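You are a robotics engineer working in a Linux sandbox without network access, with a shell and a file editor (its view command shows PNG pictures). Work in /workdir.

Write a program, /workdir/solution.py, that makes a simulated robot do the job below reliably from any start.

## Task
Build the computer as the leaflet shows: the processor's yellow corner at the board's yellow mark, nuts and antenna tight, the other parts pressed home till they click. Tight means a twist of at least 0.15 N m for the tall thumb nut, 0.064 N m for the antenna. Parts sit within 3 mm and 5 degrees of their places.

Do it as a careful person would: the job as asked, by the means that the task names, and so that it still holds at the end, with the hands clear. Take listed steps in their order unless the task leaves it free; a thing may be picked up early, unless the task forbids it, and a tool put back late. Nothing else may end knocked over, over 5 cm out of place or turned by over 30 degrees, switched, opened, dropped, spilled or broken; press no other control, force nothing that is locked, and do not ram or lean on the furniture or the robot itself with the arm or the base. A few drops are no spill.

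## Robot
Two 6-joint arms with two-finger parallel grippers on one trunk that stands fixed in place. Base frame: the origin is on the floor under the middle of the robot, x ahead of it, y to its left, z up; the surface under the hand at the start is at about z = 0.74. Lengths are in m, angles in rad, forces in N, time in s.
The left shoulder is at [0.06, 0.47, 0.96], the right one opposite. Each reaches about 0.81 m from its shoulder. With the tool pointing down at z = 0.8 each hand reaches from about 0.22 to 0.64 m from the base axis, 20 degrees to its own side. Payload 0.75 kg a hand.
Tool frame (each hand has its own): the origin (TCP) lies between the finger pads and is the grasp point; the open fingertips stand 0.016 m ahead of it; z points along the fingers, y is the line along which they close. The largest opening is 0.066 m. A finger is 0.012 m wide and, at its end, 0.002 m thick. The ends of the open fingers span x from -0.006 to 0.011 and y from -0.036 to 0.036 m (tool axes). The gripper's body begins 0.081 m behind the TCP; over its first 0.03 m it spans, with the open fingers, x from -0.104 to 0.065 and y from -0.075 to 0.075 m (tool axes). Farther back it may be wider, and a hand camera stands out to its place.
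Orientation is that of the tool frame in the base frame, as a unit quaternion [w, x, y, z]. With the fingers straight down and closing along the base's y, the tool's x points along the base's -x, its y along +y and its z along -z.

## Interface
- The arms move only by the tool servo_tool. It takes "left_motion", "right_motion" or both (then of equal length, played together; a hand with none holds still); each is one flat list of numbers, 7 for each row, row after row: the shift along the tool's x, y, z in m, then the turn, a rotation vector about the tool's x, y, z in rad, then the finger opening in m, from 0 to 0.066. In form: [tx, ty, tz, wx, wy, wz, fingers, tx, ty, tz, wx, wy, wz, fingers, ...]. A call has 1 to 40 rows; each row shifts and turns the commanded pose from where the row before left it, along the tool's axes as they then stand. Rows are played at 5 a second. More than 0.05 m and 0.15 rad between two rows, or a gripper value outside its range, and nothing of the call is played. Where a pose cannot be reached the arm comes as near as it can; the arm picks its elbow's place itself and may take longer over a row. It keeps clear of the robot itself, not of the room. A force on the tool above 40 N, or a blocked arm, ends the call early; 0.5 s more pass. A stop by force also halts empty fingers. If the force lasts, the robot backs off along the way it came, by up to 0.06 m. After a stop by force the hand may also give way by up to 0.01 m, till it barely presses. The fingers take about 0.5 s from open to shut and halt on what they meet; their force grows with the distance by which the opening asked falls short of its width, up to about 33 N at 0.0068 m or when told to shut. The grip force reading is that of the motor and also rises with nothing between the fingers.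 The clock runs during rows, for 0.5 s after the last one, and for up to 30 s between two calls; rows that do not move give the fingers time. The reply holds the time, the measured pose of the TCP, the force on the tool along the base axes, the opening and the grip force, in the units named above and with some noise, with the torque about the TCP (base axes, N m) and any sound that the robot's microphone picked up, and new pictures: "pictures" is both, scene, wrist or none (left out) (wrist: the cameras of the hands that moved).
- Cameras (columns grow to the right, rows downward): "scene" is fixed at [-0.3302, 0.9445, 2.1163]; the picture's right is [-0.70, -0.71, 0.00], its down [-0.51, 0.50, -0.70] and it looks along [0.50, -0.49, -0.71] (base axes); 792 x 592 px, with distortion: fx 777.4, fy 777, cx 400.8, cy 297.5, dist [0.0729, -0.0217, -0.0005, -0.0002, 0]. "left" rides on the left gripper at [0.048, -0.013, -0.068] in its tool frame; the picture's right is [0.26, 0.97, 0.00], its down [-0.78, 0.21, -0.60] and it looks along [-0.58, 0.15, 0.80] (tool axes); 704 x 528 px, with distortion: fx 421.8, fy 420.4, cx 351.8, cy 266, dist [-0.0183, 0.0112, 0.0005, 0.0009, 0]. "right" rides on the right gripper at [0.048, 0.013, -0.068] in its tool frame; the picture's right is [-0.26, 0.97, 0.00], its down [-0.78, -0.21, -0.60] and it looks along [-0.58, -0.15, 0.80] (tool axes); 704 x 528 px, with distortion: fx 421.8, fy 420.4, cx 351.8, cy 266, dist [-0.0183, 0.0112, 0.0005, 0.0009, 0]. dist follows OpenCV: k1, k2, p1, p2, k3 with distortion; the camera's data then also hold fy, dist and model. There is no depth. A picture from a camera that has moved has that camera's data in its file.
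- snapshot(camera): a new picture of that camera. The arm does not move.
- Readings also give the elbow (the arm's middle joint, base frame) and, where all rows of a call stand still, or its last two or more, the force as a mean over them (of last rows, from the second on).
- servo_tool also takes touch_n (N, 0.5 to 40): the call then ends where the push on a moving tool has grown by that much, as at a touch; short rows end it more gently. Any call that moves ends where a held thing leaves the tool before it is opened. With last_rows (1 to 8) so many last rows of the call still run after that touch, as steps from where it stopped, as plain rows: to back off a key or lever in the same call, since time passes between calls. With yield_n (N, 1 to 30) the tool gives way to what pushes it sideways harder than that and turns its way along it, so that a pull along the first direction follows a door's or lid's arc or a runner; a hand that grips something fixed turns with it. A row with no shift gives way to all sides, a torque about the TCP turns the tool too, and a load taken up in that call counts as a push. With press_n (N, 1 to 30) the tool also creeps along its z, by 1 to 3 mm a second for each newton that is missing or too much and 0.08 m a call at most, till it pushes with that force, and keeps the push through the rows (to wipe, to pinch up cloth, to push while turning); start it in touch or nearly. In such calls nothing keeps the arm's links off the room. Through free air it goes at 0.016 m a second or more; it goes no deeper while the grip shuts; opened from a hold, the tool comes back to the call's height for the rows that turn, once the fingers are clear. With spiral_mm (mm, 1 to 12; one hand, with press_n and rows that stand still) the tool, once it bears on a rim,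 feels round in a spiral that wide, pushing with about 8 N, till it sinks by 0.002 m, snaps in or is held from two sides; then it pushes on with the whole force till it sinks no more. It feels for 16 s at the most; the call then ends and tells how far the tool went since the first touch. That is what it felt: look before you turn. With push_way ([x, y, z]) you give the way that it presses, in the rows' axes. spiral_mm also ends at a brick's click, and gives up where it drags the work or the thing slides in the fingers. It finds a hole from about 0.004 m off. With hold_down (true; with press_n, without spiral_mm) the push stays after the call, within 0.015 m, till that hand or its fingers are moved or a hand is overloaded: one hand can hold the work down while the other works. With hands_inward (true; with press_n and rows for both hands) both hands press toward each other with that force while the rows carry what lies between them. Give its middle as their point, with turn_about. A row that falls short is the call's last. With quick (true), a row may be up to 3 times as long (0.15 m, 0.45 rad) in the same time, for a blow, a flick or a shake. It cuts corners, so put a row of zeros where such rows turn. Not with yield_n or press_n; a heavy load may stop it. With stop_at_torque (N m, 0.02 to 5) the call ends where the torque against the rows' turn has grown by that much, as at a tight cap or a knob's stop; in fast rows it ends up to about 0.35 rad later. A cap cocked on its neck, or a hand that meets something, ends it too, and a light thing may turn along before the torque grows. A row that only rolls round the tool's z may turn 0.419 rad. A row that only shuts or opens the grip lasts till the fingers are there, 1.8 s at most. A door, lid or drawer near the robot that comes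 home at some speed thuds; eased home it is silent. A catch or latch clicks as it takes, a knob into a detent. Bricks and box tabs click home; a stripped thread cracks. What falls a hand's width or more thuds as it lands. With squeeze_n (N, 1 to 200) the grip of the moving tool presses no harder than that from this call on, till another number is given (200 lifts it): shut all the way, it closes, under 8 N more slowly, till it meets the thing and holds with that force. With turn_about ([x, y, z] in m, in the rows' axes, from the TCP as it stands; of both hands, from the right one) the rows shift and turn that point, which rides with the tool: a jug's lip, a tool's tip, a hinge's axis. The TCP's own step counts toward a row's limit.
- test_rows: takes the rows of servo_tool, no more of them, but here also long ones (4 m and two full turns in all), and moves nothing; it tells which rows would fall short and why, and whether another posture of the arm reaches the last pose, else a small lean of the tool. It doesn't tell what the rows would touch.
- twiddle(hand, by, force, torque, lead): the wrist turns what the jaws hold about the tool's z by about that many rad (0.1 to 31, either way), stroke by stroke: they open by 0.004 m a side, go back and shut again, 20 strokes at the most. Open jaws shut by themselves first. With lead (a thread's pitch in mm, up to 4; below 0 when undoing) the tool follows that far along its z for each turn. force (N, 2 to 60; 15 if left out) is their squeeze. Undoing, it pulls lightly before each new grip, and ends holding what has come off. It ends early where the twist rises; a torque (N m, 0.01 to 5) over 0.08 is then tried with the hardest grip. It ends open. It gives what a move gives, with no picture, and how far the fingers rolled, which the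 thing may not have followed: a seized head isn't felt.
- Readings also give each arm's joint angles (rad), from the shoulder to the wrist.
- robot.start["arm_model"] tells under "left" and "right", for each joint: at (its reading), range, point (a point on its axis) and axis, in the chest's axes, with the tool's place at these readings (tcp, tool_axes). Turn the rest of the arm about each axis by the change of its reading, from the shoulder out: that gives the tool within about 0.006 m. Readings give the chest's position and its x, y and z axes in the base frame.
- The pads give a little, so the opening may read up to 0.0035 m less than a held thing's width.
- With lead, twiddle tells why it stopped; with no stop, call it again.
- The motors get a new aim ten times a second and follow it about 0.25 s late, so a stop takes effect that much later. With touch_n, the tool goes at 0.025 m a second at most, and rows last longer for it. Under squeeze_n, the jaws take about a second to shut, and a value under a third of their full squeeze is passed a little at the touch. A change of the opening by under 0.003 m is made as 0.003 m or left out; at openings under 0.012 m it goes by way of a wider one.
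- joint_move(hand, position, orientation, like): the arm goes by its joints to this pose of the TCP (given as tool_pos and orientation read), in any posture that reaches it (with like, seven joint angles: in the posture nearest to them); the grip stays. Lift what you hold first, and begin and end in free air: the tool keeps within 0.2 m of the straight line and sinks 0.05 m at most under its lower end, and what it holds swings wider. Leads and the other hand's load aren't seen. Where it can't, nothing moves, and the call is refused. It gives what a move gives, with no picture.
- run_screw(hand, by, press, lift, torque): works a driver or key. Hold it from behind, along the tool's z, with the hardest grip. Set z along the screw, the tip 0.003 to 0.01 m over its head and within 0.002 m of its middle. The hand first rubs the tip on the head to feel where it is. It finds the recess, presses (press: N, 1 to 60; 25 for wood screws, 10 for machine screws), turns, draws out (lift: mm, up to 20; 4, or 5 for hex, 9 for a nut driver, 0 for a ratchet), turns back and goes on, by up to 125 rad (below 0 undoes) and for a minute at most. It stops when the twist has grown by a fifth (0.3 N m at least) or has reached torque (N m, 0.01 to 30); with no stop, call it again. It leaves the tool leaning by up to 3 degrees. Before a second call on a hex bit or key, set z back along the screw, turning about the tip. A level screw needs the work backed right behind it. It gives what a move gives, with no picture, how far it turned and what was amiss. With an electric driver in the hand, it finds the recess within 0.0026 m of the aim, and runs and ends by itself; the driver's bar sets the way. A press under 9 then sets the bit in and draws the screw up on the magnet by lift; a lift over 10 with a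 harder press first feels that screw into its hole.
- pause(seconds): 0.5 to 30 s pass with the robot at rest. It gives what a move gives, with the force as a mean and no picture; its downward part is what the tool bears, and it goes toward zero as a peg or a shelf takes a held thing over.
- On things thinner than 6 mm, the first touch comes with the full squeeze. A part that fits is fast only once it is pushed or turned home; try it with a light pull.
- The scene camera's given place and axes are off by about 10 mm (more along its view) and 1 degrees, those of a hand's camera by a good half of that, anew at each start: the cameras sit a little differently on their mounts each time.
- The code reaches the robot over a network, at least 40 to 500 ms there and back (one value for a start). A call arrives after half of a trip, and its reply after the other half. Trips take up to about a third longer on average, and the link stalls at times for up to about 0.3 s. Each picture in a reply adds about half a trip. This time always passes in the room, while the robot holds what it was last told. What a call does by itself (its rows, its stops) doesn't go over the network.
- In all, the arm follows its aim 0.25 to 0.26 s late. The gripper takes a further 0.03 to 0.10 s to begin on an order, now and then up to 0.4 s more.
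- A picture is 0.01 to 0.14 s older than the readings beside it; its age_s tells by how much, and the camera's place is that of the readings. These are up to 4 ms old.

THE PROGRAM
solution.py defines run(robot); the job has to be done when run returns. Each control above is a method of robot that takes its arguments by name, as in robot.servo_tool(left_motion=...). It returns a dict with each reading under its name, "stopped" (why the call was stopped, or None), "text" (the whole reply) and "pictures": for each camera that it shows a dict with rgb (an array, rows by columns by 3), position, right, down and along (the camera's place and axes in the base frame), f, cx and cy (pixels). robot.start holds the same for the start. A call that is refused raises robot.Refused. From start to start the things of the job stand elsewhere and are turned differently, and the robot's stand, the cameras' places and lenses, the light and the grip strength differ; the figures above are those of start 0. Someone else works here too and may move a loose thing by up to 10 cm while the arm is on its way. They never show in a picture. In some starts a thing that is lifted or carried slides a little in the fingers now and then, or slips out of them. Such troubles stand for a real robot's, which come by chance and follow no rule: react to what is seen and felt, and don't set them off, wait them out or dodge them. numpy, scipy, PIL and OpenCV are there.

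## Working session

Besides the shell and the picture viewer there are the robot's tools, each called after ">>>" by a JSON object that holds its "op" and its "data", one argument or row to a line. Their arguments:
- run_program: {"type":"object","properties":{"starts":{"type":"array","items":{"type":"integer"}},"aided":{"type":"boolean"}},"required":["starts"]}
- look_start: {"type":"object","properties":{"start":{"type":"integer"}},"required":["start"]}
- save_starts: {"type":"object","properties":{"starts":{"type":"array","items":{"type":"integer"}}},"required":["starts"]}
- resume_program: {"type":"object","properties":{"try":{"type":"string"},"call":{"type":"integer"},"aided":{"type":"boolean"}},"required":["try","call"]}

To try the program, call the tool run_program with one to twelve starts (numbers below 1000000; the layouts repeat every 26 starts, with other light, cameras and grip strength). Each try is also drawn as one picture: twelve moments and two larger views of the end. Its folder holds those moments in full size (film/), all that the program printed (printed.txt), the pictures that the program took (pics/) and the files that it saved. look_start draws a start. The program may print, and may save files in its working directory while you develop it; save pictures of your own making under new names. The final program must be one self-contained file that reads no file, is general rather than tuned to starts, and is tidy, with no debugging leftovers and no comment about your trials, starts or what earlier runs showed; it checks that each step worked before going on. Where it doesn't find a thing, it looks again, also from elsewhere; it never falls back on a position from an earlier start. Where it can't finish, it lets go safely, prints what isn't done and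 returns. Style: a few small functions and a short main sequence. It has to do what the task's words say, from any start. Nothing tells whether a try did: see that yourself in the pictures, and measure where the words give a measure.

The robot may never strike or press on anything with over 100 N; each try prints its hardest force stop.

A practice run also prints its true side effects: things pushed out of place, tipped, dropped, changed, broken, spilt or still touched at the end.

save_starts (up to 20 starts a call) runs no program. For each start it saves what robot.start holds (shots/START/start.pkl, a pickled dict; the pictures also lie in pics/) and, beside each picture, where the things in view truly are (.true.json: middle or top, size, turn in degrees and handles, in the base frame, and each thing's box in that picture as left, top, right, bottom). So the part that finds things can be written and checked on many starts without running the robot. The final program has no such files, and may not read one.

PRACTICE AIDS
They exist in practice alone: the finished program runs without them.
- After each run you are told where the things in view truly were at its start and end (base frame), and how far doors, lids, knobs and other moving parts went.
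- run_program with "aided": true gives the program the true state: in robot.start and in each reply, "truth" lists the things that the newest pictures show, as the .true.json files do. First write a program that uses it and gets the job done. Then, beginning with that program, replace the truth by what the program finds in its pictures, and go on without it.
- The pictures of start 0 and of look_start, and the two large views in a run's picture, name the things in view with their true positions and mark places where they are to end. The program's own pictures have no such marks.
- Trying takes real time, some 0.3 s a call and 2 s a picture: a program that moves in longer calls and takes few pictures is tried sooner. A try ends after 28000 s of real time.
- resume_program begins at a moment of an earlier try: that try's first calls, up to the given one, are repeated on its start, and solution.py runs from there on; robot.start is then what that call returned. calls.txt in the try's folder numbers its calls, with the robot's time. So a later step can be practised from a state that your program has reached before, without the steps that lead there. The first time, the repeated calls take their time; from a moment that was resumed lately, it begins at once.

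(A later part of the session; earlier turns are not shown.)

```bash
cd /workdir && cat src/h_* src/i_*
```

```text
# ---------------------------------------------------------------- the desk and what is on it

class Failed(Exception):
    pass


class Hopeless(Exception):
    pass


class Lost(Failed):
    """A thing is not where it was thought to be."""

    def __init__(self, thing, message="I have lost the "):
        super().__init__(message + thing.name)
        self.thing = thing.guises[0]


class Thing(Body):
    """Something on the table that `arm` deals with, gripped `height` mm over its foot; it looks the same `turns` ways round."""

    def __init__(self, desk, name, solids, arm, turns=2, height=5):
        super().__init__(desk, name, solids)
        self.arm, self.turns, self.home, self.guises = arm, turns, None, [self]
        self.height = height * MM
        self.width = np.ptp(self.section(self.height), axis=0)[:2].min()

    def section(self, height):
        """The corners of the pieces that rise above a height."""
        return np.concatenate([s.corners for s in self.shape.solids if s.corners[:, 2].max() > height])

    def root(self):
        """The rack or board that it stands in, or else itself."""
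        return self.parent if isinstance(self.parent, Thing) else self

    def summit(self):
        """The height of its highest point, or of what stands in it."""
        return apply(self.pose(), self.whole().corners)[:, 2].max()

    def doubts(self):
        if self.parent is self.arm:
            slight, slid = spread(np.array([4, 2, 4]), np.array([4, 7, 4])) / 10, spread(np.array([4, 0.5, 5]), np.array([1.5, 9, 1.5]))
            return [adjoint(inv(self.local)) @ doubt for doubt in (slight, slid)]
        return [planar(0.4, 0.2), planar(10, 5)] if self.parent is self.world.top else [spread(0.4, 0.7), spread(2.5, 4)]


class Part(Thing):
    """It goes to `seat` on the board, `depth` mm into it, where it clicks, lies loose or is screwed on with `twist`."""

    def __init__(self, desk, name, solids, arm, seat, depth, height, turns=2, rack=None, rest=(0, 0, 0), twist=0.0, clicks=True):
        super().__init__(desk, name, solids, arm, turns, height)
        self.seat, self.depth = shift(*np.multiply(seat[:3], MM)) @ turn(Z, seat[3] * DEG), depth * MM
        self.twist, self.clicks, self.done = twist, clicks and not twist, False
        self.origin, self.mounts, self.leverage = None, 0, {"graphics card": 1.735, "cooler": 1.85}.get(name, 2.0)
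        if rack:
            self.put(rack, shift(*np.multiply(rest[:3], MM)) @ turn(Z, rest[3] * DEG), spread(0.3, 0.4))


class Fallen(Thing):
    """Stands in for a part for as long as that lies on its side, at the pose `lie`."""

    def __init__(self, part, lie):
        super().__init__(part.world, part.name, [solid.placed(lie) for solid in part.shape.solids], part.arm, 1, 3)
        self.part, self.lie, self.guises = part, lie, part.guises
        self.guises.append(self)

    def known(self):
        return self.part.parent is self and super().known()

    def put(self, parent, local, doubt):
        super().put(parent, local, doubt)
        self.part.put(self, self.lie, spread(0.1, 0.1))


def kit(desk):
    """The racks, and the parts in the order of the leaflet."""
    left, right = desk.arms
    racks = chip_rack, sticks, drives, plugs, cards = [
        Thing(desk, "processor stand", pedestal(), left, 1, 2), Thing(desk, "memory rack", memory_rack(), left, 1),
        Thing(desk, "drive rack", drive_rack(), right), Thing(desk, "holder", holder(), right, 1), Thing(desk, "card rack", card_rack(), right, 1)]
    parts = [Part(desk, "processor", processor(), left, (0, 0, 22.8, 0), 3, 2.3, 1, chip_rack, (0, 0, 16, 0), clicks=False),
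             Part(desk, "cooler", cooler(), left, (0, 0, 29, 0), 14, 14, clicks=False),
             *[Part(desk, "thumb nut", nut(), left, (x, 0, 33, 0), 10, 27, 0, twist=0.15) for x in (STUD, -STUD)],
             Part(desk, "fan", fan(), left, (0, 0, 57, 0), 1, 4, 4)]
    for name, colour, slot_y, rack_y in (("white", WHITE, -58, -19), ("white", WHITE, 58, 57), ("red", RED, -81, -57), ("red", RED, 81, 19)):
        parts.append(Part(desk, name + " memory stick", memory(colour), left, (-2, slot_y, PCB, 0), 7, 21, 2, sticks, (0, rack_y, 5, 0)))
    parts += [Part(desk, "drive", drive(), right, (19.9, -151.4 + 15.5 * s, 10.6, 0), 22.3, 78, 2, drives, (0, 24 * s, 4, 0)) for s in (1, -1)]
    parts += [Part(desk, "flash stick", flash(), right, (-80.1, -155, 11, 0), 12, 32, 2, plugs, (0, 30, 4, 0)),
              Part(desk, "heat sink", heat_sink(), right, (-122, -96.1, PCB, 0), 2.6, 5),
              Part(desk, "antenna", antenna(), right, (-140.1, -155, 21, 0), 7, 40, 0, plugs, (0, -30, 15, 0), twist=0.064),
              Part(desk, "graphics card", graphics_card(), right, (-90, 20, PCB, 0), 7, 42, 1, cards, (26, 0, 5, 0)),
              Part(desk, "sound card", sound_card(), right, (-150, 35, PCB, 0), 7, 32, 1, cards, (-36, 0, 5, 0))]
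    for part in parts[2:4]:
        Fallen(part, shift(z=11.1 * MM) @ turn(Y, 81.3 * DEG) @ shift(z=-34.6 * MM))
    return racks, parts


class Desk(World):
    def __init__(self, robot):
        super().__init__()
        self.robot, self.arms, self.gains, self.lenses, self.clicked = robot, [], {}, {}, False
        self.top = Body(self, "table")
        self.top.put(None, np.eye(4), adjoint(on_table(0.5, 0, 0)) @ spread(np.array([0, 0, 0.7]), np.array([0.05, 0.05, 0])))
        self.trunk = Body(self, "robot", trunk())
        self.trunk.put(None, np.eye(4), spread(0, 0))
        self.arms = self.left, self.right = Arm(self, "left"), Arm(self, "right")
        self.board = Thing(self, "board", board(), self.left, 1)
        self.racks, self.parts = kit(self)
        self.chip, self.chip_stand, self.holder = self.parts[0], self.racks[0], self.racks[3]

    def other(self, arm):
        return self.right if arm is self.left else self.left

    def call(self, name, **arguments):
        try:
            reply = getattr(self.robot, name)(**arguments)
        except self.robot.Refused as error:
            raise Failed("a move was refused: " + str(error)) from error
        for arm in self.arms:
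            arm.read(reply)
        self.clicked |= any(line.startswith("heard") and ("snap" in line or "click" in line) for line in reply["text"].splitlines())
        DEBUG_CALL(self, name, arguments, reply)
        for part in self.held():
            if part.arm.gap < max(part.width - 0.006, 0.002):
                part.put(self.top, part.pose(), planar(8, 8))
                raise Lost(part)
        return reply

    def held(self):
        return [part for part in self.parts if part.parent is part.arm]

    def standing(self):
        return [b for b in self.bodies if b.parent is self.top and b.known()]

    def views(self, *arms):
        """New pictures of these arms' cameras."""
        reply = self.call("servo_tool", pictures="wrist", **{arm.name + "_motion": [0.0] * 6 + [arm.grip] for arm in arms})
        return [self.view(arm.camera, reply) for arm in arms]

    def view(self, camera, reply):
        """A camera's picture, in colours scaled so that the table shows its usual one."""
        picture = reply["pictures"][camera.name]
        view = View(picture, camera.pose(), self.gains.get(camera, 1.0), camera)
        if camera not in self.gains:
            pixels = np.stack(np.meshgrid(*[np.arange(4, n, 8) for n in view.size]), -1).reshape(-1, 2)
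            x, y, _ = view.ground(pixels, 0).T
            colours = view.rgb[pixels[:, 1], pixels[:, 0]][(x > 0.2) & (x < 0.8) & (np.abs(y) < 0.65)]
            colours = colours[colours.sum(1) > 0.7 * np.percentile(colours.sum(1), 85)]
            self.gains[camera] = np.array(TABLE) / np.median(colours, 0)
            view.rgb *= np.float32(self.gains[camera])
        self.lenses[camera] = view
        return view


# ---------------------------------------------------------------- finding things

def sight(thing):
    """Fits a thing, and what it stands in, to a new picture of its arm's camera."""
    desk, root = thing.world, thing.root()
    view, = desk.views(thing.arm)
    share = desk.fit(root, view)
    if thing is not root:
        share += desk.fit(thing, view, doubts=thing.doubts()[:1 + int(share < 0.5)], least=0.5)
    if not share:
        raise Lost(root)


def apart(shape, T, other, place):
    """The gap between the footprints of two shapes; below zero where they overlap."""
    gaps = []
    for a, b, between in ((shape, other, inv(T) @ place), (other, shape, inv(place) @ T)):
        corners = apply(between, b.corners)[:, :2]
        gaps += [*(corners.min(0) - a.high[:2]), *(a.low[:2] - corners.max(0))]
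    return max(gaps)


def elbow_room(thing, T, but=None):
    return min([apart(thing.shape, T, b.shape, b.pose()) for b in thing.world.standing() if b not in (thing, but)], default=1.0)


def yellow_corner(view, chip):
    """The quarter turns that bring the processor's yellow corner to where a picture shows it."""
    quarters = [turn(Z, k * np.pi / 2) for k in range(4)]
    marks = np.array([apply(inv(view.camera.pose()) @ chip.pose() @ T, np.array([-11.5, 11.5, 6]) * MM) for T in quarters])
    DEBUG_SAY("yellow", view.sample(view.pixels(marks), 1.0) @ (1, 1, -2))
    return quarters[np.argmax(view.sample(view.pixels(marks), 1.0) @ (1, 1, -2))]


def guesses(view, thing, guises):
    """Where a thing's colours show on the table: the guise, its parent and pose, the doubt of that, and how well the colours fit."""
    desk, scene = thing.world, thing.world.scene()
    for guise in guises:
        shape, view.T = guise.whole(), view.camera.pose()
        for score, T in spot(view, shape, np.arange(0, 360 / (guise.turns or 360), 15) * DEG, scene, 4):
            shown, whole = Edges(view, [(shape, T)] + scene), Edges(view, [(shape, T)], margin=-300)
            if score > 0.5 and elbow_room(guise, T) > -0.012 and shown.count > 0.7 * whole.count:
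                yield guise, desk.top, T, planar(30 if thing is desk.board else 8, 8), score


def recognise(view, thing, haunts=()):
    """Searches a picture for a thing, at its haunts and wherever its colours show, and takes the place where its edges fit best."""
    desk, best = thing.world, 1.25
    before = after = desk.estimate()
    options = [(thing, *haunt, 0.62) for haunt in haunts] + list(guesses(view, thing, thing.guises if haunts else [thing]))
    for guise, parent, local, doubt, score in options:
        guise.put(parent, local, doubt)
        share = desk.measure(view, guise, 0.55)
        DEBUG_SAY("recognise", thing.name, guise is thing, parent.name, share, float(score), local[:2, 3], round(yaw_of(local) / DEG))
        if share >= 0.55 and share + score > best:
            guise.home = guise.pose()
            best, after = share + score, desk.estimate()
        desk.restore(before)
    desk.restore(after)
    if thing.known() and thing in (desk.chip, desk.chip_stand):
        thing.put(thing.parent, thing.local @ yellow_corner(view, desk.chip), planar(8, 8) if thing.parent is desk.top else spread(2, 3))
        desk.fit(thing, view)
        thing.home = thing.pose()


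def overviews(arm, points):
    """Takes pictures of these places on the table from high up, then again from other angles, and fits what is known."""
    for distance, elevation, skip in ((0.36, 65, 0), (0.3, 55, 3), (0.3, 75, 5)):
        for x, y in points:
            poses = list(lookouts(arm, np.array([x, y, TABLE_Z]), [distance, distance - 0.04], [elevation, elevation - 12]))
            if poses:
                travel(arm, poses[skip % len(poses)])
                view, = arm.world.views(arm)
                for thing in arm.world.standing():
                    arm.world.fit(thing, view, doubts=[planar(0.4, 0.2)], least=0.55)
                yield view


def beat(arm):
    """Places that between them take in an arm's side of the table."""
    return [(x, y * arm.sign) for x, y in ((0.45, 0.3), (0.68, 0.3), (0.58, 0.48), (0.35, 0.15))]


def find(arm, things, points, haunts=()):
    for thing in things:
        thing.put(arm.world.top, None, spread(0, 0))
    for view in overviews(arm, points):
        for thing in things:
            if not thing.known():
                recognise(view, thing, haunts)
        if all(thing.known() for thing in things):
            return
    raise Hopeless("I cannot find the " + ", ".join(thing.name for thing in things if not thing.known()))


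def find_again(thing):
    """Searches round a thing's last place. A dropped part may be back where it was, or on the board; a moved rack's home moves along."""
    desk, last, home, haunts = thing.world, thing.pose(), thing.home, []
    arm, (x, y) = desk.other(thing.arm) if len(thing.arm.family()) > 1 else thing.arm, last[:2, 3]
    if isinstance(thing, Part) and thing.origin:
        below = inv(desk.board.pose()) @ on_table(x, y, yaw_of(last), (PCB + 4) * MM)
        haunts = [(*thing.origin, spread(3, 5)), (desk.board, thing.seat, spread(3, 5))]
        haunts += [(desk.board, below, spread(8, 8))] * bool(desk.board.shape.distance(below[None, :3, 3]) < 0.015)
    find(arm, [thing], [(x, y), (x - 0.08, y + 0.05), (x + 0.06, y - 0.05), *beat(arm)], haunts)
    if not isinstance(thing, Part):
        thing.home = thing.local @ inv(last) @ home


def calibrate(arm):
    """Learns how a hand's camera sits from how it shows the fingers; starts anew where a second picture does not agree."""
    desk, mount = arm.world, arm.camera.local
    desk.fit(arm, desk.view(arm.camera, desk.robot.start))
    park(arm)
    arm.fingers(0.025)
    for least in (0.55, 0.6, 0.5, 0.35):
        if desk.fit(arm, *desk.views(arm)) > least:
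            return arm.fingers(OPEN)
        arm.camera.put(arm, mount, MOUNT)
        arm.roll(arm.q[5] + 0.6, rest=1)
    raise Hopeless("the " + arm.name + " camera does not show the fingers")


def survey(desk):
    """Learns what the joints are off by from the board, and where everything stands."""
    find(desk.left, [desk.board], [(0.55, 0.08), (0.45, 0.0), (0.65, 0.1)])
    for arm in desk.arms:
        list(itertools.islice(overviews(arm, [apply(desk.board.pose(), (-0.06, -0.03, 0))[:2]]), 3))
        things = [t for t in desk.racks + desk.parts if t.arm is arm and t.root() is t]
        find(arm, sorted(things, key=lambda thing: -thing.width), beat(arm))
        park(arm)
```

```bash
cd /workdir && cat src/j_*
```

```text
# ---------------------------------------------------------------- taking and moving things

TIP, PAD = np.array([3.6, 0, 17.6]) * MM, 7.6 * MM


def pinch(point, heading, lean):
    """The tool's pose with the lowest corner of its fingertips at a point."""
    return shift(*point) @ shift(z=5 * MM * abs(np.sin(lean))) @ pointing(heading, lean) @ shift(*-TIP)


def up(T, height):
    return shift(z=height) @ T


def hang(part, parent, doubt):
    part.put(parent, inv(parent.pose()) @ part.pose(), doubt)


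def grips(thing, height, at_end=False):
    """The poses of the tool, in a thing's frame, that hold it across its narrow way, with their lean and the width held."""
    for heading in np.arange(0, 360, 90 if thing.turns else 30) * DEG:
        along, across, _ = (thing.section(height) @ rot(Z * heading)).T
        across = across[along < along.min() + 0.02] if at_end else across
        if np.ptp(across) < thing.width + MM:
            point = rot(Z * heading) @ ((along.min() + 7 * MM) * at_end, (across.min() + across.max()) / 2, height)
            for lean in np.arange(-35, 66, 5) * DEG:
                on_axis = shift(z=height + PAD) @ pointing(heading, lean) @ shift(z=PAD - TIP[2])
                yield pinch(point, heading, lean) if thing.turns else on_axis, lean, np.ptp(across)


def seats(part):
    count = part.turns or 12
    return [part.seat @ turn(Z, 2 * np.pi * k / count) for k in range(count)]


def leverage(arm, T):
    """Grows with the torque that the shoulder needs to lift a load at a pose."""
    return norm(apply(T, [-PALM * Z, 0 * Z])[:, :2] - arm.shoulder[:2], axis=1) @ (2, 1)


def strain(arm, T, lift):
    """Grows as the arm nears the trunk or the ends of its joints, at a pose or over it."""
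    q = np.array([arm.angles(T), arm.angles(up(T, lift))])
    spare = np.minimum(q - LIMITS[0], LIMITS[1] - q).min(0)
    if spare.min() <= 0.02:
        return np.inf
    room = arm.world.trunk.shape.distance(apply(T, arm.shape.corners)).min()
    return np.sum(np.maximum(0, 1 - spare / 0.6) ** 2 + 0.03 / spare) + 0.05 * abs(q[0, 5]) + 25 * max(0, 0.07 - room)


def plan(part):
    """The best grip and seat with which the arm has reach and room at both ends, or None."""
    arm, board, options = part.arm, part.world.board, []
    for grip, lean, _ in grips(part, part.height):
        T = part.pose() @ grip
        cost = strain(arm, T, 0.05) + (lean ** 2 + np.arccos(np.clip(-T[2, 2], -1, 1)) ** 2) / 2
        cost += 12 * max(0, leverage(arm, T) - part.leverage + 0.06)
        if cost < np.inf and leverage(arm, T) < part.leverage and abs(T[2, 1]) < 0.42 and T[2, 2] < -0.3:
            options += [(cost + strain(arm, board.pose() @ seat @ grip, 0.05), grip, seat) for seat in seats(part)]
    room = options and Clearance(arm, [part], min(OPEN, part.width + 0.012))
    for cost, grip, seat in sorted(options, key=lambda option: option[0]):
        if cost < np.inf and min(room(arm.angles(T @ grip)) for T in (part.pose(), board.pose() @ seat)) > -2 * MM:
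            return grip, seat


def reach_for(thing, grip, gap):
    """Brings the open fingers round a thing, to the pose `grip` in its frame, looking on the way."""
    arm, tip = thing.arm, apply(thing.pose() @ grip, TIP)[2]
    rise = apply(thing.pose(), thing.shape.corners)[:, 2].max() - tip
    arm.grip = OPEN
    travel(arm, up(thing.pose() @ grip, thing.root().summit() - tip + 0.03))
    sight(thing)
    arm.grip = gap
    arm.glide(up(thing.pose() @ grip, rise + 0.008))
    sight(thing)
    arm.steer(up(thing.pose() @ grip, rise + 0.006), TIP, 1.0 * MM, 3 * MM)
    arm.glide(up(thing.pose() @ grip, 1 * MM), 0.006)
    arm.steer(thing.pose() @ grip, TIP, 0.8 * MM, 0.7 * MM)
    DEBUG_SAY("at grip", show(inv(thing.pose() @ grip) @ arm.pose()))
    if not arm.at(thing.pose() @ grip, 4.5 * MM, 0.1):
        raise Failed("the fingers do not get round the " + thing.name)


def shut_on(thing, width, excess):
    """Grips a thing of that width. On a wide one the fingers first stop short, so that a miss does not sweep it away."""
    arm, least = thing.arm, width - 4.5 * MM if width > 0.015 else EMPTY
    for gap in (least - 2.5 * MM, 0):
        arm.fingers(gap)
        st("shut", thing.arm)
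        if arm.gap < least:
            break
    if not least < arm.gap < width + excess:
        raise Failed("the fingers have missed the " + thing.name)


def pick(part, grip):
    """Takes a part and lifts it. The processor goes by its lid: the fingertips first settle on the ledge round it."""
    arm, by_lid = part.arm, part is part.world.chip
    reach_for(part, up(grip, 1.7 * MM * by_lid), opening(part.width))
    if by_lid:
        arm.fingers(part.width + 2.5 * MM)
        st("narrow", arm)
        arm.bear(part.pose() @ grip, 1.5, TIP)
        DEBUG_SAY("on ledge", show(inv(part.pose() @ grip) @ arm.pose()))
    shut_on(part, part.width, 1.2 * MM)
    held = moved(grip, twist_of(inv(part.pose() @ grip) @ arm.pose()) * (1, 0, not by_lid, 0, 1, 0))
    part.put(arm, inv(held), adjoint(held) @ spread(np.array([1.0, 0.5, 1.0]), np.array([1, 1.5, 1])))
    low = arm.pose()
    arm.haul(up(low, 0.036), 0.013)
    if (arm.pose() - low)[2, 3] < 0.015:
        part.leverage = leverage(arm, low) - 0.03
        arm.bear(low)
        let_go(part, part.origin[0])
        raise Failed("the arm cannot lift the " + part.name + " so far out")


def skewed(grip, angle):
    point = apply(grip, TIP)
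    return shift(*point) @ turn(Z, angle) @ shift(*-point) @ grip


def opening(width, skew=0.0):
    return min(OPEN, width + 0.018 + 0.04 * abs(skew))


def way(start, goal):
    return [moved(start, twist_of(inv(start) @ goal) * k / 6) for k in range(1, 7)]


def slide(thing, goal, handle, grip, width, skew=0.0):
    """Draws a thing to a goal by a handle; fingers that come `skew` to the handle turn it as they shut."""
    arm = thing.arm
    reach_for(handle, skewed(grip, skew), opening(width, skew))
    shut_on(handle, width, 6 * MM)
    hold = inv(thing.pose()) @ handle.pose() @ grip
    arm.haul(goal @ hold, 0.02)
    arm.bear(arm.pose())
    there = arm.pose() @ inv(hold)
    thing.put(thing.world.top, on_table(*there[:2, 3], yaw_of(there)), planar(4, 3))
    arm.fingers(width + 0.014)
    arm.glide(up(arm.pose(), thing.summit() - apply(arm.pose(), TIP)[2] + 0.02))
    sight(thing)
    DEBUG_SAY("slid", thing.name, show(inv(goal) @ thing.pose()), "from home", show(inv(thing.home) @ thing.pose()))
    if norm((goal - thing.pose())[:2, 3]) > 0.02:
        raise Failed("the " + thing.name + " has not come along")


def handhold(thing, goal):
    """The best hold for sliding a light thing to a goal, on it or on the nearest card in it: handle, grip, width and skew, or None."""
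    arm, options = thing.arm, []
    handle = thing if thing.width < OPEN else thing.family()[-1]
    heights = [handle.height] * 2 + [handle.shape.high[2] - 6 * MM, 0.5 * MM] * isinstance(thing, Part)
    for rank, height in enumerate(heights):
        for grip, lean, width in grips(handle, height, rank > 0):
            there = goal @ inv(thing.pose()) @ handle.pose() @ grip
            cost = 0.3 * rank + lean ** 2 + strain(arm, there, 0.05)
            for skew in np.array([0, 10, -10, 16, -16, 25, -25]) * DEG if cost < np.inf else ():
                deeper = shift(*np.cross(grip[:3, 1], Z) * abs(skew) * width / 2) @ grip
                T = handle.pose() @ skewed(deeper, skew)
                options.append((cost + strain(arm, T, 0.05) + 6 * skew ** 2, T, there, height, deeper, width, skew))
    for cost, T, there, height, grip, width, skew in sorted(options, key=lambda option: option[0]):
        if cost < np.inf and all(map(arm.reaches, way(T, there))):
            if Clearance(arm, gap=opening(width, skew))(arm.angles(T)) > min(1.5 * MM, height - MM):
                DEBUG_SAY("move", thing.name, cost, show(grip @ turn(Y, np.pi)), skew / DEG, show(inv(thing.home) @ goal))
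                return handle, grip, width, skew


def astray(thing, T):
    """How far a pose is from a thing's home; 1 is as far as it may be left."""
    return norm([norm((T - thing.home)[:2, 3]) / 0.045, wrap(yaw_of(T) - yaw_of(thing.home)) / (26 * DEG)], 8)


def slides(thing, goal, but=None):
    """Tells whether a thing gets to a goal without meeting others."""
    least = min(0.008, elbow_room(thing, thing.pose(), but) - 0.002)
    return all(elbow_room(thing, T, but) > least for T in way(thing.pose(), goal))


def places(thing, xs, ys, angles):
    """Poses round a thing's home, the nearest first."""
    goals = [shift(x, y) @ thing.home @ turn(Z, angle * DEG) for x, y, angle in itertools.product(xs, ys, angles)]
    return sorted(goals, key=lambda T: astray(thing, T))


def bring_near(part):
    """Slides a part, or its rack, to where the arm can take it; with its last part a rack goes back as far as it can."""
    root = part.root()

    def within_reach(T, spare):
        here, found = root.local, True
        for slack in (-5 * DEG, 5 * DEG):
            root.local = shift(spare) @ T @ turn(Z, slack)
            found = found and plan(part)
        root.local = here
        return found

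    last = root in part.world.racks and root is not part.world.holder and root.family()[1:] == [part]
    if root is part.world.board or plan(part) and not (last and astray(root, root.pose()) > 1):
        return
    for spare in (0.035, 0.012) if root is part else [0.012]:
        for goal in places(root, np.arange(0, -0.13, -0.02), np.array([0, 0.03, 0.06]) * part.arm.sign, range(-60, 61, 6)):
            hold = slides(root, goal) and within_reach(goal, spare) and handhold(root, goal)
            if hold:
                return slide(root, goal, *hold)


def handy(desk, T):
    """Tells whether the hands can point straight down at the seats of a board that lies at T."""
    return all(part.arm.angles(up(T @ part.seat, 0.085) @ pointing(0))[2] > 0.72 for part in desk.parts if part.twist or part.name == "heat sink")


def draw_board(desk):
    """Pulls the board near by the rib of its long card slot, along the way for which the holder has to yield least."""
    board, holder, options = desk.board, desk.holder, []
    if handy(desk, shift(-0.012) @ board.pose()):
        return
    asides = [holder.pose()] + [T for T in places(holder, (0, -0.015, 0.015), np.arange(0, -0.15, -0.004), (0, 12, -12)) if slides(holder, T)]
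    for y, angle in itertools.product((0, 0.01, 0.02, 0.03), (0, -5, -10, -14)):
        for goal in (shift(x, y) @ board.pose() @ turn(Z, angle * DEG) for x in np.arange(0, -0.3, -0.01)):
            if handy(desk, goal):
                break
        path = way(board.pose(), goal)
        aside = next((T for T in asides if all(apart(board.shape, B, holder.shape, T) > 0.006 for B in path[::-1])), asides[0])
        cost = max(astray(holder, aside), 0.7) + 2 * y - 0.015 * angle + 3 * max(0, 0.4 - goal[0, 3])
        options.append((cost + 9 * (not slides(board, goal, holder)), goal, aside))
    cost, goal, aside = min(options, key=lambda option: option[0])
    if norm((aside - holder.pose())[:3, 3]) > 0.005:
        hold = handhold(holder, aside)
        if not hold:
            raise Lost(holder, "I cannot get hold of the ")
        slide(holder, aside, *hold)
        park(desk.right)
    slide(board, goal, board, pinch((-0.09, -0.021, (PCB + 1.5) * MM), -np.pi / 2, 0.5), 0.009)
```

```bash
cd /workdir && cat src/k_* src/l_*; cat dev/mflash.py; cat dev/debug.py; cat dev/xa.py dev/xb.py dev/xc.py dev/xf.py
```

```text
# ---------------------------------------------------------------- putting parts in

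PITCH, FRICTION = 1 * MM, 0.06


def over(part, height):
    """The tool's pose with the part that far over its seat."""
    return up(part.world.board.pose() @ part.seat, height) @ inv(part.local)


def offset(part):
    return inv(part.world.board.pose() @ part.seat) @ part.pose()


def inspect(part):
    """Looks at a part and the board with both hands' cameras; gives the part's height over its seat."""
    desk = part.world
    before = offset(part)
    views = desk.views(*[arm for arm in (desk.other(part.arm), part.arm) if arm is part.arm or norm((arm.pose() - part.pose())[:3, 3]) < 0.3])
    if not desk.fit(desk.board, *views):
        raise Lost(desk.board)
    share = desk.fit(part, *views)
    DEBUG_SEEN(part, part.seat, before, share)
    if not share:
        raise Failed("I have lost sight of the " + part.name)
    return offset(part)[2, 3]


def askew(part):
    return norm(offset(part)[:2, 3]) > 3 * MM or offset(part)[2, 2] < np.cos(7 * DEG)


def inside(part):
    """Tells whether a part that was set down has gone below the rim of its seat."""
    height, aside = inspect(part), norm(offset(part)[:2, 3])
    if part.depth > 4 * MM:
        return height < part.depth - 1.5 * MM and not askew(part)
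    return height < part.depth - 1.2 * MM and not askew(part) or part.clicks and aside < 0.8 * MM or part.world.clicked


def enter(part, attempt):
    """Lines the held part up with its seat and lowers it in; where it lands on the rim, feels for the way in."""
    arm, foot = part.arm, part.local[:3, 3]
    arm.glide(over(part, part.depth + 0.004), 0.006)
    for height in (2.5 * MM, 1.5 * MM):
        inspect(part)
        arm.steer(over(part, part.depth + height), foot, 0.35 * MM, 0.8 * MM)
    arm.bear(over(part, max(0, part.depth - 5 * MM)), 3, foot)
    if inside(part):
        return True
    if norm(offset(part)[:2, 3]) > 2 * MM or part is part.world.chip or not attempt and not part.clicks:
        return False
    arm.feel_about(2 + attempt / 3)
    return inside(part)


def press(part):
    """Pushes a part down its seat, and harder and harder till it clicks; tells whether it is home."""
    arm, foot = part.arm, part.local[:3, 3]
    for _ in range(6):
        if offset(part)[2, 3] > 7 * MM:
            arm.bear(over(part, offset(part)[2, 3] - 5 * MM), 4, foot)
            inspect(part)
    for force in (5, 11, 17, 22, 27, 32) if part.clicks else [5]:
        if not part.world.clicked:
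            arm.bear(over(part, 0), force, foot)
            st("press %d" % force, arm)
    return part.world.clicked if part.clicks else inspect(part) < 1.5 * MM


def regrip(part):
    """Opens, winds the wrist back and grips a screwed part again, round its axis."""
    arm, top = part.arm, part.pose() @ shift(z=part.height + TIP[2]) @ pointing(0)

    def centre(within):
        arm.steer(top @ turn(Z, yaw_of(inv(top) @ arm.pose())) @ shift(-MM), TIP * Z, within, 1.6 * within)

    arm.bear(arm.pose())
    arm.fingers(part.width + 0.01)
    centre(2.5 * MM)
    arm.roll(-2.7, rest=1)
    centre(0.6 * MM)
    arm.fingers(0)


def tighten(part):
    """Turns on in small steps; tells whether the wrist felt more than the twist that is needed."""
    arm, felt = part.arm, [0.0, 0.0]
    while len(felt) < 12 and sorted(felt)[-2] < 1.2 * part.twist + FRICTION and arm.gap > part.width - 3 * MM:
        reply = arm.roll(arm.q[5] + arm.lag[5] + 0.45 * part.twist, rest=3, touching=True)
        felt.append(-links(arm.shoulder, arm.q)[0][:3, 2] @ reply[arm.name + "_torque"])
    DEBUG_SAY("twists", np.round(felt, 2), arm.gap)
    return sorted(felt)[-2] > part.twist + FRICTION


def screw(part):
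    """Runs a part down its thread, stroke by stroke and slowly toward the end, until the wrist feels the twist that it needs."""
    arm, height, stalled, limit = part.arm, offset(part)[2, 3], False, max(0.7 * part.twist, 0.07)
    park(arm.world.other(arm))
    for _ in range(20):
        part.put(arm.world.board, up(part.seat, height), spread(0.5, 0.5))
        regrip(part)
        start, reply = arm.q[5], arm.roll(2.7, 0.145 if stalled or height < 2 * MM else 0.4, stop_at_torque=limit, rest=1)
        height = max(0.0, height - (arm.q[5] - start) / (2 * np.pi) * PITCH)
        DEBUG_SAY("stroke", arm.q[5] - start, height, arm.gap, true_of(arm.world, part)[:1])
        tight = reply["stopped"] and stalled and arm.q[5] - start < 2 and (limit > part.twist or tighten(part))
        if arm.gap < part.width - 4 * MM:
            raise Failed("the fingers have slipped off the " + part.name)
        if tight:
            return part.put(arm.world.board, part.seat, spread(0.5, 0.5))
        stalled = bool(reply["stopped"])
    raise Failed("the " + part.name + " does not get tight")


def let_go(part, onto):
    arm = part.arm
    arm.bear(arm.pose())
    hang(part, onto, spread(0.7, 1))
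    arm.fingers(min(OPEN, part.width + 0.012))
    arm.glide(up(arm.pose(), part.summit() - apply(arm.pose(), TIP)[2] + 0.02))


def put_back(part):
    """Sets a held part down where it came from."""
    arm, desk, (parent, local) = part.arm, part.world, part.origin
    travel(arm, up(parent.pose() @ local @ inv(part.local), 0.04))
    if parent is not desk.top:
        desk.fit(parent, *desk.views(arm))
    place = parent.pose() @ local @ inv(part.local)
    arm.steer(up(place, 0.025), part.local[:3, 3])
    arm.bear(place, 2, part.local[:3, 3])
    if (arm.pose() - place)[2, 3] > 4 * MM:
        arm.feel_about(3)
    let_go(part, parent)


def mount(part):
    """Carries the held part to its seat and, with the other hand's camera watching, puts it in."""
    arm, desk = part.arm, part.world
    part.mounts += 1
    travel(arm, over(part, part.depth + 0.025))
    watch(desk.other(arm), part, up(desk.board.pose() @ part.seat, part.depth), 5 * (part.mounts - 1))
    inspect(part)
    desk.clicked = False
    if not any(enter(part, attempt) and (part.twist or press(part)) for attempt in range(5)):
        raise Failed("the " + part.name + " does not go in")


def check(part):
    """Looks whether a part has stayed in its seat after the fingers let go."""
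    part.done = False
    if inspect(part) > 2.6 * MM or askew(part):
        raise Failed("the " + part.name + " does not sit right")
    part.done = True


# ---------------------------------------------------------------- the job

def fetch(part):
    """Takes a part up; one that is already on its thread is only reached for."""
    bring_near(part)
    found = plan(part)
    if not found:
        raise Lost(part.root(), "I cannot reach the ")
    grip, part.seat = found
    DEBUG_SAY("plan", show(grip @ turn(Y, np.pi)), yaw_of(part.seat) / DEG, *[part.arm.angles(T @ grip).round(2) for T in (part.pose(), part.world.board.pose() @ part.seat)])
    if part.twist and part.parent is part.world.board:
        return reach_for(part, grip, opening(part.width))
    part.origin = part.parent, part.local
    pick(part, grip)
    DEBUG_KEEP(part.world, "picked", part)


def install(part):
    """Takes a part to its seat and fastens it; if it has twice failed to go in, it is put back and gripped anew."""
    if not part.done:
        park(part.world.other(part.arm))
        if part.parent is part.arm and part.mounts == 2:
            put_back(part)
        if part.parent is not part.arm:
            fetch(part)
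        if part.parent is part.arm:
            mount(part)
        if part.twist:
            screw(part)
        part.done = True
        let_go(part, part.world.board)
    if not part.twist:
        check(part)
    DEBUG_KEEP(part.world, "placed", part)


def withdraw(arm):
    """Stops pushing, opens an empty hand and lifts the hand a little."""
    arm.bear(arm.pose())
    if len(arm.family()) == 1 and arm.gap > EMPTY:
        arm.fingers(min(OPEN, arm.gap + 0.014))
    arm.play(arm.rows_to([raised(arm, arm.q, min(arm.pose()[2, 3] + 0.05, 1.0))], 0.008))


def persist(desk, step, *arguments):
    """Does a step; after a mishap, gets the hands clear, looks again and starts the step anew."""
    mishap = None
    for _ in range(6):
        try:
            for arm in desk.arms if mishap else ():
                withdraw(arm)
            if isinstance(mishap, Lost):
                find_again(mishap.thing)
            return step(*arguments)
        except Failed as error:
            DEBUG_TELL("mishap", error)
            DEBUG_KEEP(desk, "mishap")
            mishap = error
    raise mishap


def hands_off(desk):
    """Sets a part that is still held down where it came from, and takes the hands out of the way."""
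    for arm in desk.arms:
        withdraw(arm)
    for part in desk.held():
        park(desk.other(part.arm))
        put_back(part)
    for arm in desk.arms:
        park(arm)


def build(desk):
    for part in desk.parts:
        DEBUG_SAY("=====", part.name)
        persist(desk, install, part)


def run(robot):
    desk = Desk(robot)
    try:
        for arm in desk.arms:
            persist(desk, calibrate, arm)
        persist(desk, survey, desk)
        DEBUG_KEEP(desk, "surveyed")
        persist(desk, draw_board, desk)
        DEBUG_KEEP(desk, "drawn")
        build(desk)
    except (Failed, Hopeless) as error:
        tell("Stopped:", error)
    try:
        persist(desk, hands_off, desk)
    except (Failed, Hopeless) as error:
        tell("The hands are not clear:", error)
    left = [part.name for part in desk.parts if not part.done]
    tell("Not done: " + ", ".join(left) if left else "The computer is built.")
exec(open('/workdir/dev/refit2.py').read())
import io,contextlib
VS=[]
for run,ss in ((59,(301,308,310,311,294,309,293,287,288,298,300)),(58,(223,261,266,272,274))):
    for s in ss:
        vs=views(run,s,'flash stick');L=[v for v in vs if v.side=='left'];R=[v for v in vs if v.side=='right']
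        for v in L[:2]+R[:3]:
            for k,sol in (('board',board),('holder',holder)):
                if k in v.fits: v.extra.append((Shape(sol()),v.fits[k]))
            VS.append(v)
def score(sol):
    sh=Shape(sol);out=[]
    for v in VS:
        sc=[(sh,v.T0)]+v.extra;fr=spread(1.0,1.5);sc[0]=(sh,search(v,sc,fr));r=refine(v,sc,fr,v.T0);out.append((r[0],r[1],v.side=='left'))
    o=np.array(out);return [np.percentile(o[o[:,2]==k,0],[10,50]).round(2) for k in (1,0)],o[:,1].mean().round()
def rounded(x, y, z, bevel, colour):
    def ring(inset, height):
        a, b, c = x - inset, y - inset, bevel - 0.41 * inset
        return [(u * p, v * q, height) for u, v in ((1, 1), (-1, 1), (-1, -1), (1, -1)) for p, q in [(a, b - c), (a - c, b)][::u * v]]
    rings = [ring(bevel, z[0]), ring(0, z[0] + bevel), ring(0, z[1] - bevel), ring(bevel, z[1])]
    return [Solid(a, b, colour, OUTLINED) for a, b in zip(rings, rings[1:])]
def new():
    plug=F(12.0)
    return [box(F(2.25), F(6.0), (0, plug), STEEL)]+rounded(F(4.5),F(9.5),(plug,F(52.0)),F(1.2),YELLOW)
print(len(VS),score(flash()),score(new()))
with contextlib.redirect_stdout(io.StringIO()): fitgroup(new,[v for v in VS if v.q>.4],None,8,spread(1,1.5),spread(1,1.5),sig=.7)
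print({k:round(float(v),2) for k,v in PAR.items()},score(new()),flush=True)
import pickle, time, traceback
np.set_printoptions(precision=3, suppress=True, linewidth=200)
def F(x): return x
import builtins
def print(*a):
    with open('say.txt','a') as f: builtins.print(*a,file=f)
def tell(*a): print(*a);builtins.print(*a)
class DBG: calls=0; log=[]; fits=[]; steer=False; fit=True; t0=time.process_time(); shots=0; clock=0; say=True; truth={}
def DEBUG_SAY(*a):
    if DBG.say: print('   .',*[round(float(x),4) if isinstance(x,(float,np.floating)) else x for x in a])
def DEBUG_STEER(arm,e):
    if DBG.steer: print('   steer',(e[:3]*1e3).round(1),(e[3:]/DEG).round(1),((arm.q-getattr(arm,'q0',arm.q))*1e3).round(),(arm.lag*1e3).round());arm.q0=arm.q
def DEBUG_CALL(desk,name,args,reply):
    DBG.calls+=1;DBG.clock=reply.get('clock');DBG.shots+=len(reply.get('pictures') or {})
    known=('clock','left_','right_','left joints','right joints','chest')
    extra=[l for l in reply['text'].split('\n') if l and not l.startswith(known)]
    DBG.truth.update({(x['name'],tuple(x['centre'])):(DBG.calls,x) for x in things(reply)});extra=[l for l in extra if not l.startswith(('truth','stops so far')) and l!='heard: fake click' and l!=reply['stopped']]
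    if extra or reply['stopped']: print('  !',DBG.calls,name,{k:v for k,v in args.items() if 'motion' not in k},reply['stopped'],extra)
    DBG.log.append(dict(n=DBG.calls,name=name,args=args,r={k:v for k,v in reply.items() if k!='pictures'},q=[a.q for a in desk.arms],lag=[a.lag for a in desk.arms],err=[a.errors for a in desk.arms]))
def DEBUG(view,scene,body,share,count,u):
    if not hasattr(view,'n'): view.n=DBG.calls
    if DBG.fit: print('   .','fit',view.n,view.camera.name,body.name,round(share,2),count,'u',round(norm(u),1),(twist_of(inv(body.pose())@scene[0][1])/np.repeat([MM,DEG],3)).round(1))
    DBG.fits.append(dict(n=view.n,cam=view.camera.name,name=body.name,T=view.T,B=scene[0][1],share=share,count=count))
    if getattr(DBG,'draw',True):
        im=np.clip(view.rgb[...,::-1],0,255).astype(np.uint8).copy();e=Edges(view,scene,5,1500)
        if e.count:
            px,_=e.flow(view,inv(view.T)@scene[0][1]);d,g=e.match(view,px,2.5)
            for p,dd,gg in zip(px,d,g): cv2.circle(im,tuple(int(v) for v in np.round(p*16)),12,(0,255,255) if gg>.4 and abs(dd)<.8 else (255,0,255) if gg>.4 else (0,0,255),-1,cv2.LINE_AA,4)
        cv2.putText(im,f'{view.n} {view.camera.name} {body.name} {share:.2f} {count}',(4,520),0,.6,(0,255,0),2)
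        cv2.imwrite(f'f{view.n:04d}_{len(DBG.fits):03d}_{body.name.replace(" ","_")}.jpg',im,[1,88])
def dump(): pickle.dump(dict(log=DBG.log,fits=DBG.fits),open('log.pkl','wb'));tell('calls',DBG.calls,'pictures',DBG.shots,'clock',DBG.clock,'cpu',round(time.process_time()-DBG.t0))
def keep(desk,tag=''):
    B=desk.bodies;plain=lambda v:v is None or isinstance(v,(int,float,bool,np.ndarray,np.floating))
    skip=('section','depth','height','width','turns','sign','lie','twist','clicks')
    st=dict(start=DBG.start,calls=DBG.calls,cov=desk.cov,gains={B.index(k):v for k,v in desk.gains.items()},
      bodies=[(b.parent and B.index(b.parent),{k:v for k,v in vars(b).items() if plain(v) and k not in skip and k not in('parent','shape')}) for b in B])
    for b,(p,d) in zip(B,st['bodies']):
        if getattr(b,'origin',None): d['origin']=(B.index(b.origin[0]),b.origin[1])
    pickle.dump(st,open(f'k{DBG.calls}.pkl','wb'));print('== kept',DBG.calls,tag,'t',DBG.clock)
def restore(robot):
    import base64,zlib,types
    now=np.abs([np.array(robot.start[a+'_joint angles'])[[0,1,3,4,5,6]] for a in ('left','right')])
    st=min([pickle.loads(zlib.decompress(base64.b85decode(x))) for x in STATE],key=lambda st:norm(now-np.abs([d['q'] for p,d in st['bodies'] if 'q' in d])))
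    DBG.start=st['start'];DBG.calls=st['calls']+(st['calls']==62)
    desk=Desk(types.SimpleNamespace(start=st['start']));desk.robot=robot;B=desk.bodies;desk.cov=np.pad(st['cov'],(0,len(desk.cov)-len(st['cov'])));desk.gains={B[k]:v for k,v in st['gains'].items()}
    for b,(p,d) in zip(B,st['bodies']): b.parent=None if p is None else B[p];vars(b).update(d)
    for b in desk.parts:
        if b.origin is not None: b.origin=(B[b.origin[0]],b.origin[1]) if isinstance(b.origin,tuple) else (desk.top,b.origin)
    for a in desk.arms: a.shape=Shape(hand(a.gap));desk.lenses[a.camera]=View({**st['start']['pictures'][a.name],'rgb':np.zeros((528,704,3))},np.eye(4))
    return desk
def begin(robot):
    DBG.start={**{k:v for k,v in robot.start.items() if k!='truth'},'pictures':{c:{k:v for k,v in p.items() if k!='rgb'} for c,p in robot.start['pictures'].items()}}
def show(T): return (twist_of(T)/np.repeat([MM,DEG],3)).round(1)
def st(tag,arm): print(tag,'#',DBG.calls,'p',(arm.pose()[:3,3]*1e3).round(1),'lag',(arm.lag*1e3).round(),'F',arm.force,'gap',round(arm.gap*1e3,1))
def DEBUG_SNAP(r): DBG.calls+=1;return r
def things(r):
    t=r.get('truth') or [];return t['things'] if isinstance(t,dict) else t
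def true_of(desk,part):
    c=apply(part.pose(),(part.shape.low+part.shape.high)/2);g=[x for n,x in DBG.truth.values() if part.name.split()[-1] in x['name'] and n>=DBG.calls-1]
    if not g: return '',''
    x=min(g,key=lambda x:norm(c-x['centre']));return 'true z %.0f'%(x['foot_top_z'][0]*1e3-740),((c-x['centre'])*1e3).round(1),x['tilt']
def DEBUG_SEEN(part,seat,before,shares): print('  >',DBG.calls,show(before),show(offset(part)),np.round(shares,2),'F',part.arm.force,*true_of(part.world,part))
def DEBUG_KEEP(desk,tag,part=None):
    if part and tag=='placed' and getattr(part,'told',0): return
    if part and tag=='placed': part.told=1
    keep(desk,tag+' '+(part.name if part else ''))
def census(desk,truth):
    out=[]
    for p in desk.parts:
        if not p.known(): out.append(p.name[:4]+':?');continue
        c=apply(p.pose(),(p.shape.low+p.shape.high)/2);x=min([x for x in truth if p.name in x['name']] or truth,key=lambda x:norm(c-x['centre']))
        out.append('%.0f/%.0f'%(norm((c-x['centre'])[:2])*1e3,wrap(yaw_of(p.pose())-(x['yaw']+90)*DEG,2*np.pi/(p.turns or 360))/DEG))
    return ' '.join(out)
def DEBUG_TELL(*a): tell(DBG.calls,*a)
def build(desk):
    for part in desk.parts:
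        DEBUG_SAY("=====", part.name)
        try: persist(desk, install, part)
        except (Failed, Hopeless) as e:
            tell('SKIP',part.name,e)
            if part in desk.parts[:2]: raise
            persist(desk,hands_off,desk)
def run(robot):
    desk=restore(robot)
    build(desk)
    for arm in desk.arms: park(arm)
def run(robot):
    desk=restore(robot)
    part=[p for p in desk.parts if not p.done][0]
    try: persist(desk,install,part)
    except (Failed,Hopeless) as e: tell('stop',e)
    persist(desk,hands_off,desk)
def build(desk):
    for part in desk.parts[:1]:
        DEBUG_SAY("=====", part.name)
        persist(desk, install, part)
```

```bash
cd /workdir && cat dev/say.sh dev/lg.py dev/ims.py dev/ed.py; ls runs | tail -14; grep -n "== kept\|=====" runs/059_start310/say.txt | sed -n 30,50p
```

```text
# say.sh RUN START FROM TO [width] : the log between two calls
d=$(ls -d /workdir/runs/$(printf %03d $((10#$1)))_start${2}* | head -1)
awk -v a=${3:-0} -v b=${4:-99999} '{ if ($2=="fit") n=$3; else if ($1==">"||$1=="!") n=$2; else if ($2=="#") n=$3; else if ($3=="#") n=$4; else if ($2=="kept") n=$3; if (n+0>=a && n+0<=b) print }' $d/say.txt | cut -c1-${5:-170}
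"lg.py run from to side"
import pickle,numpy as np,sys,glob
np.set_printoptions(precision=3,suppress=True,linewidth=200)
D=pickle.load(open(glob.glob('/workdir/runs/%03d_start%s'%(int(sys.argv[1].split(':')[0]),(sys.argv[1]+':*').split(':')[1]))[0]+'/log.pkl','rb'))['log'];s=sys.argv[4];k=int(s=='right')
for l in D:
    if int(sys.argv[2])<=l['n']<=int(sys.argv[3]):
        r=l['r'];m=np.reshape(l['args'].get(s+'_motion',[]),(-1,7))
        print(l['n'],r['clock'],len(m),(np.linalg.norm(m[:8,:3],axis=1)*1e3).round().astype(int),l['q'][k],'F',r[s+'_ft_force'],'gap',r[s+'_finger_gap'],np.array(r[s+'_tool_pos'])*1e3,(r['stopped'] or '')[:20])
"ims.py run n1 n2 ... : tiles the last fit overlay of each call"
import sys,glob,cv2,numpy as np
d=glob.glob('/workdir/runs/%03d_start%s'%(int(sys.argv[1].split(':')[0]),(sys.argv[1]+':*').split(':')[1]))[0];ims=[]
for a in sys.argv[2:]:
    n,*w=a.split(':');f=sorted(glob.glob(f'{d}/f{int(n):04d}_*{w[0] if w else ""}*.jpg'));ims.append(cv2.imread(f[-1]))
c=min(len(ims),2 if len(ims)==4 else 3);H=max(i.shape[0] for i in ims);W=max(i.shape[1] for i in ims);S=np.zeros((H*((len(ims)+c-1)//c),W*c,3),np.uint8)
for k,i in enumerate(ims): S[k//c*H:k//c*H+i.shape[0],k%c*W:k%c*W+i.shape[1]]=i
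cv2.imwrite('/workdir/dev/s.png',S if c<3 else cv2.resize(S,None,fx=.66,fy=.66,interpolation=cv2.INTER_AREA))
def sub(f,a,b):
    import glob
    f=glob.glob('/workdir/src/'+f+'*')[0];s=open(f).read();assert a in s,(f,a);open(f,'w').write(s.replace(a,b,1))
def between(f,a,b,new):
    import glob
    f=glob.glob('/workdir/src/'+f+'*')[0];s=open(f).read();i=s.index(a);j=s.index(b,i+1) if b else len(s);open(f,'w').write(s[:i]+new+s[j:])
058_start279
058_start281
059_start287
059_start288
059_start293
059_start294
059_start295
059_start298
059_start300
059_start301
059_start308
059_start309
059_start310
059_start311
760:   . ===== drive
775:== kept 641 picked drive t 1143.9
813:== kept 665 placed drive t 1182.5
814:   . ===== drive
829:== kept 683 picked drive t 1208.6
894:== kept 719 placed drive t 1273.2
895:   . ===== flash stick
909:== kept 737 picked flash stick t 1307.5
1040:== kept 800 mishap  t 1413.8
1054:== kept 810 mishap  t 1432.8
1072:== kept 842 mishap  t 1485.7
1084:== kept 858 mishap  t 1511.4
1096:== kept 871 mishap  t 1528.9
1108:== kept 888 mishap  t 1551.1
1111:   . ===== heat sink
1122:== kept 910 picked heat sink t 1586.0
1165:== kept 936 placed heat sink t 1649.0
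1166:   . ===== antenna
1180:== kept 953 picked antenna t 1678.0
1235:== kept 1037 placed antenna t 1849.1
1236:   . ===== graphics card
```

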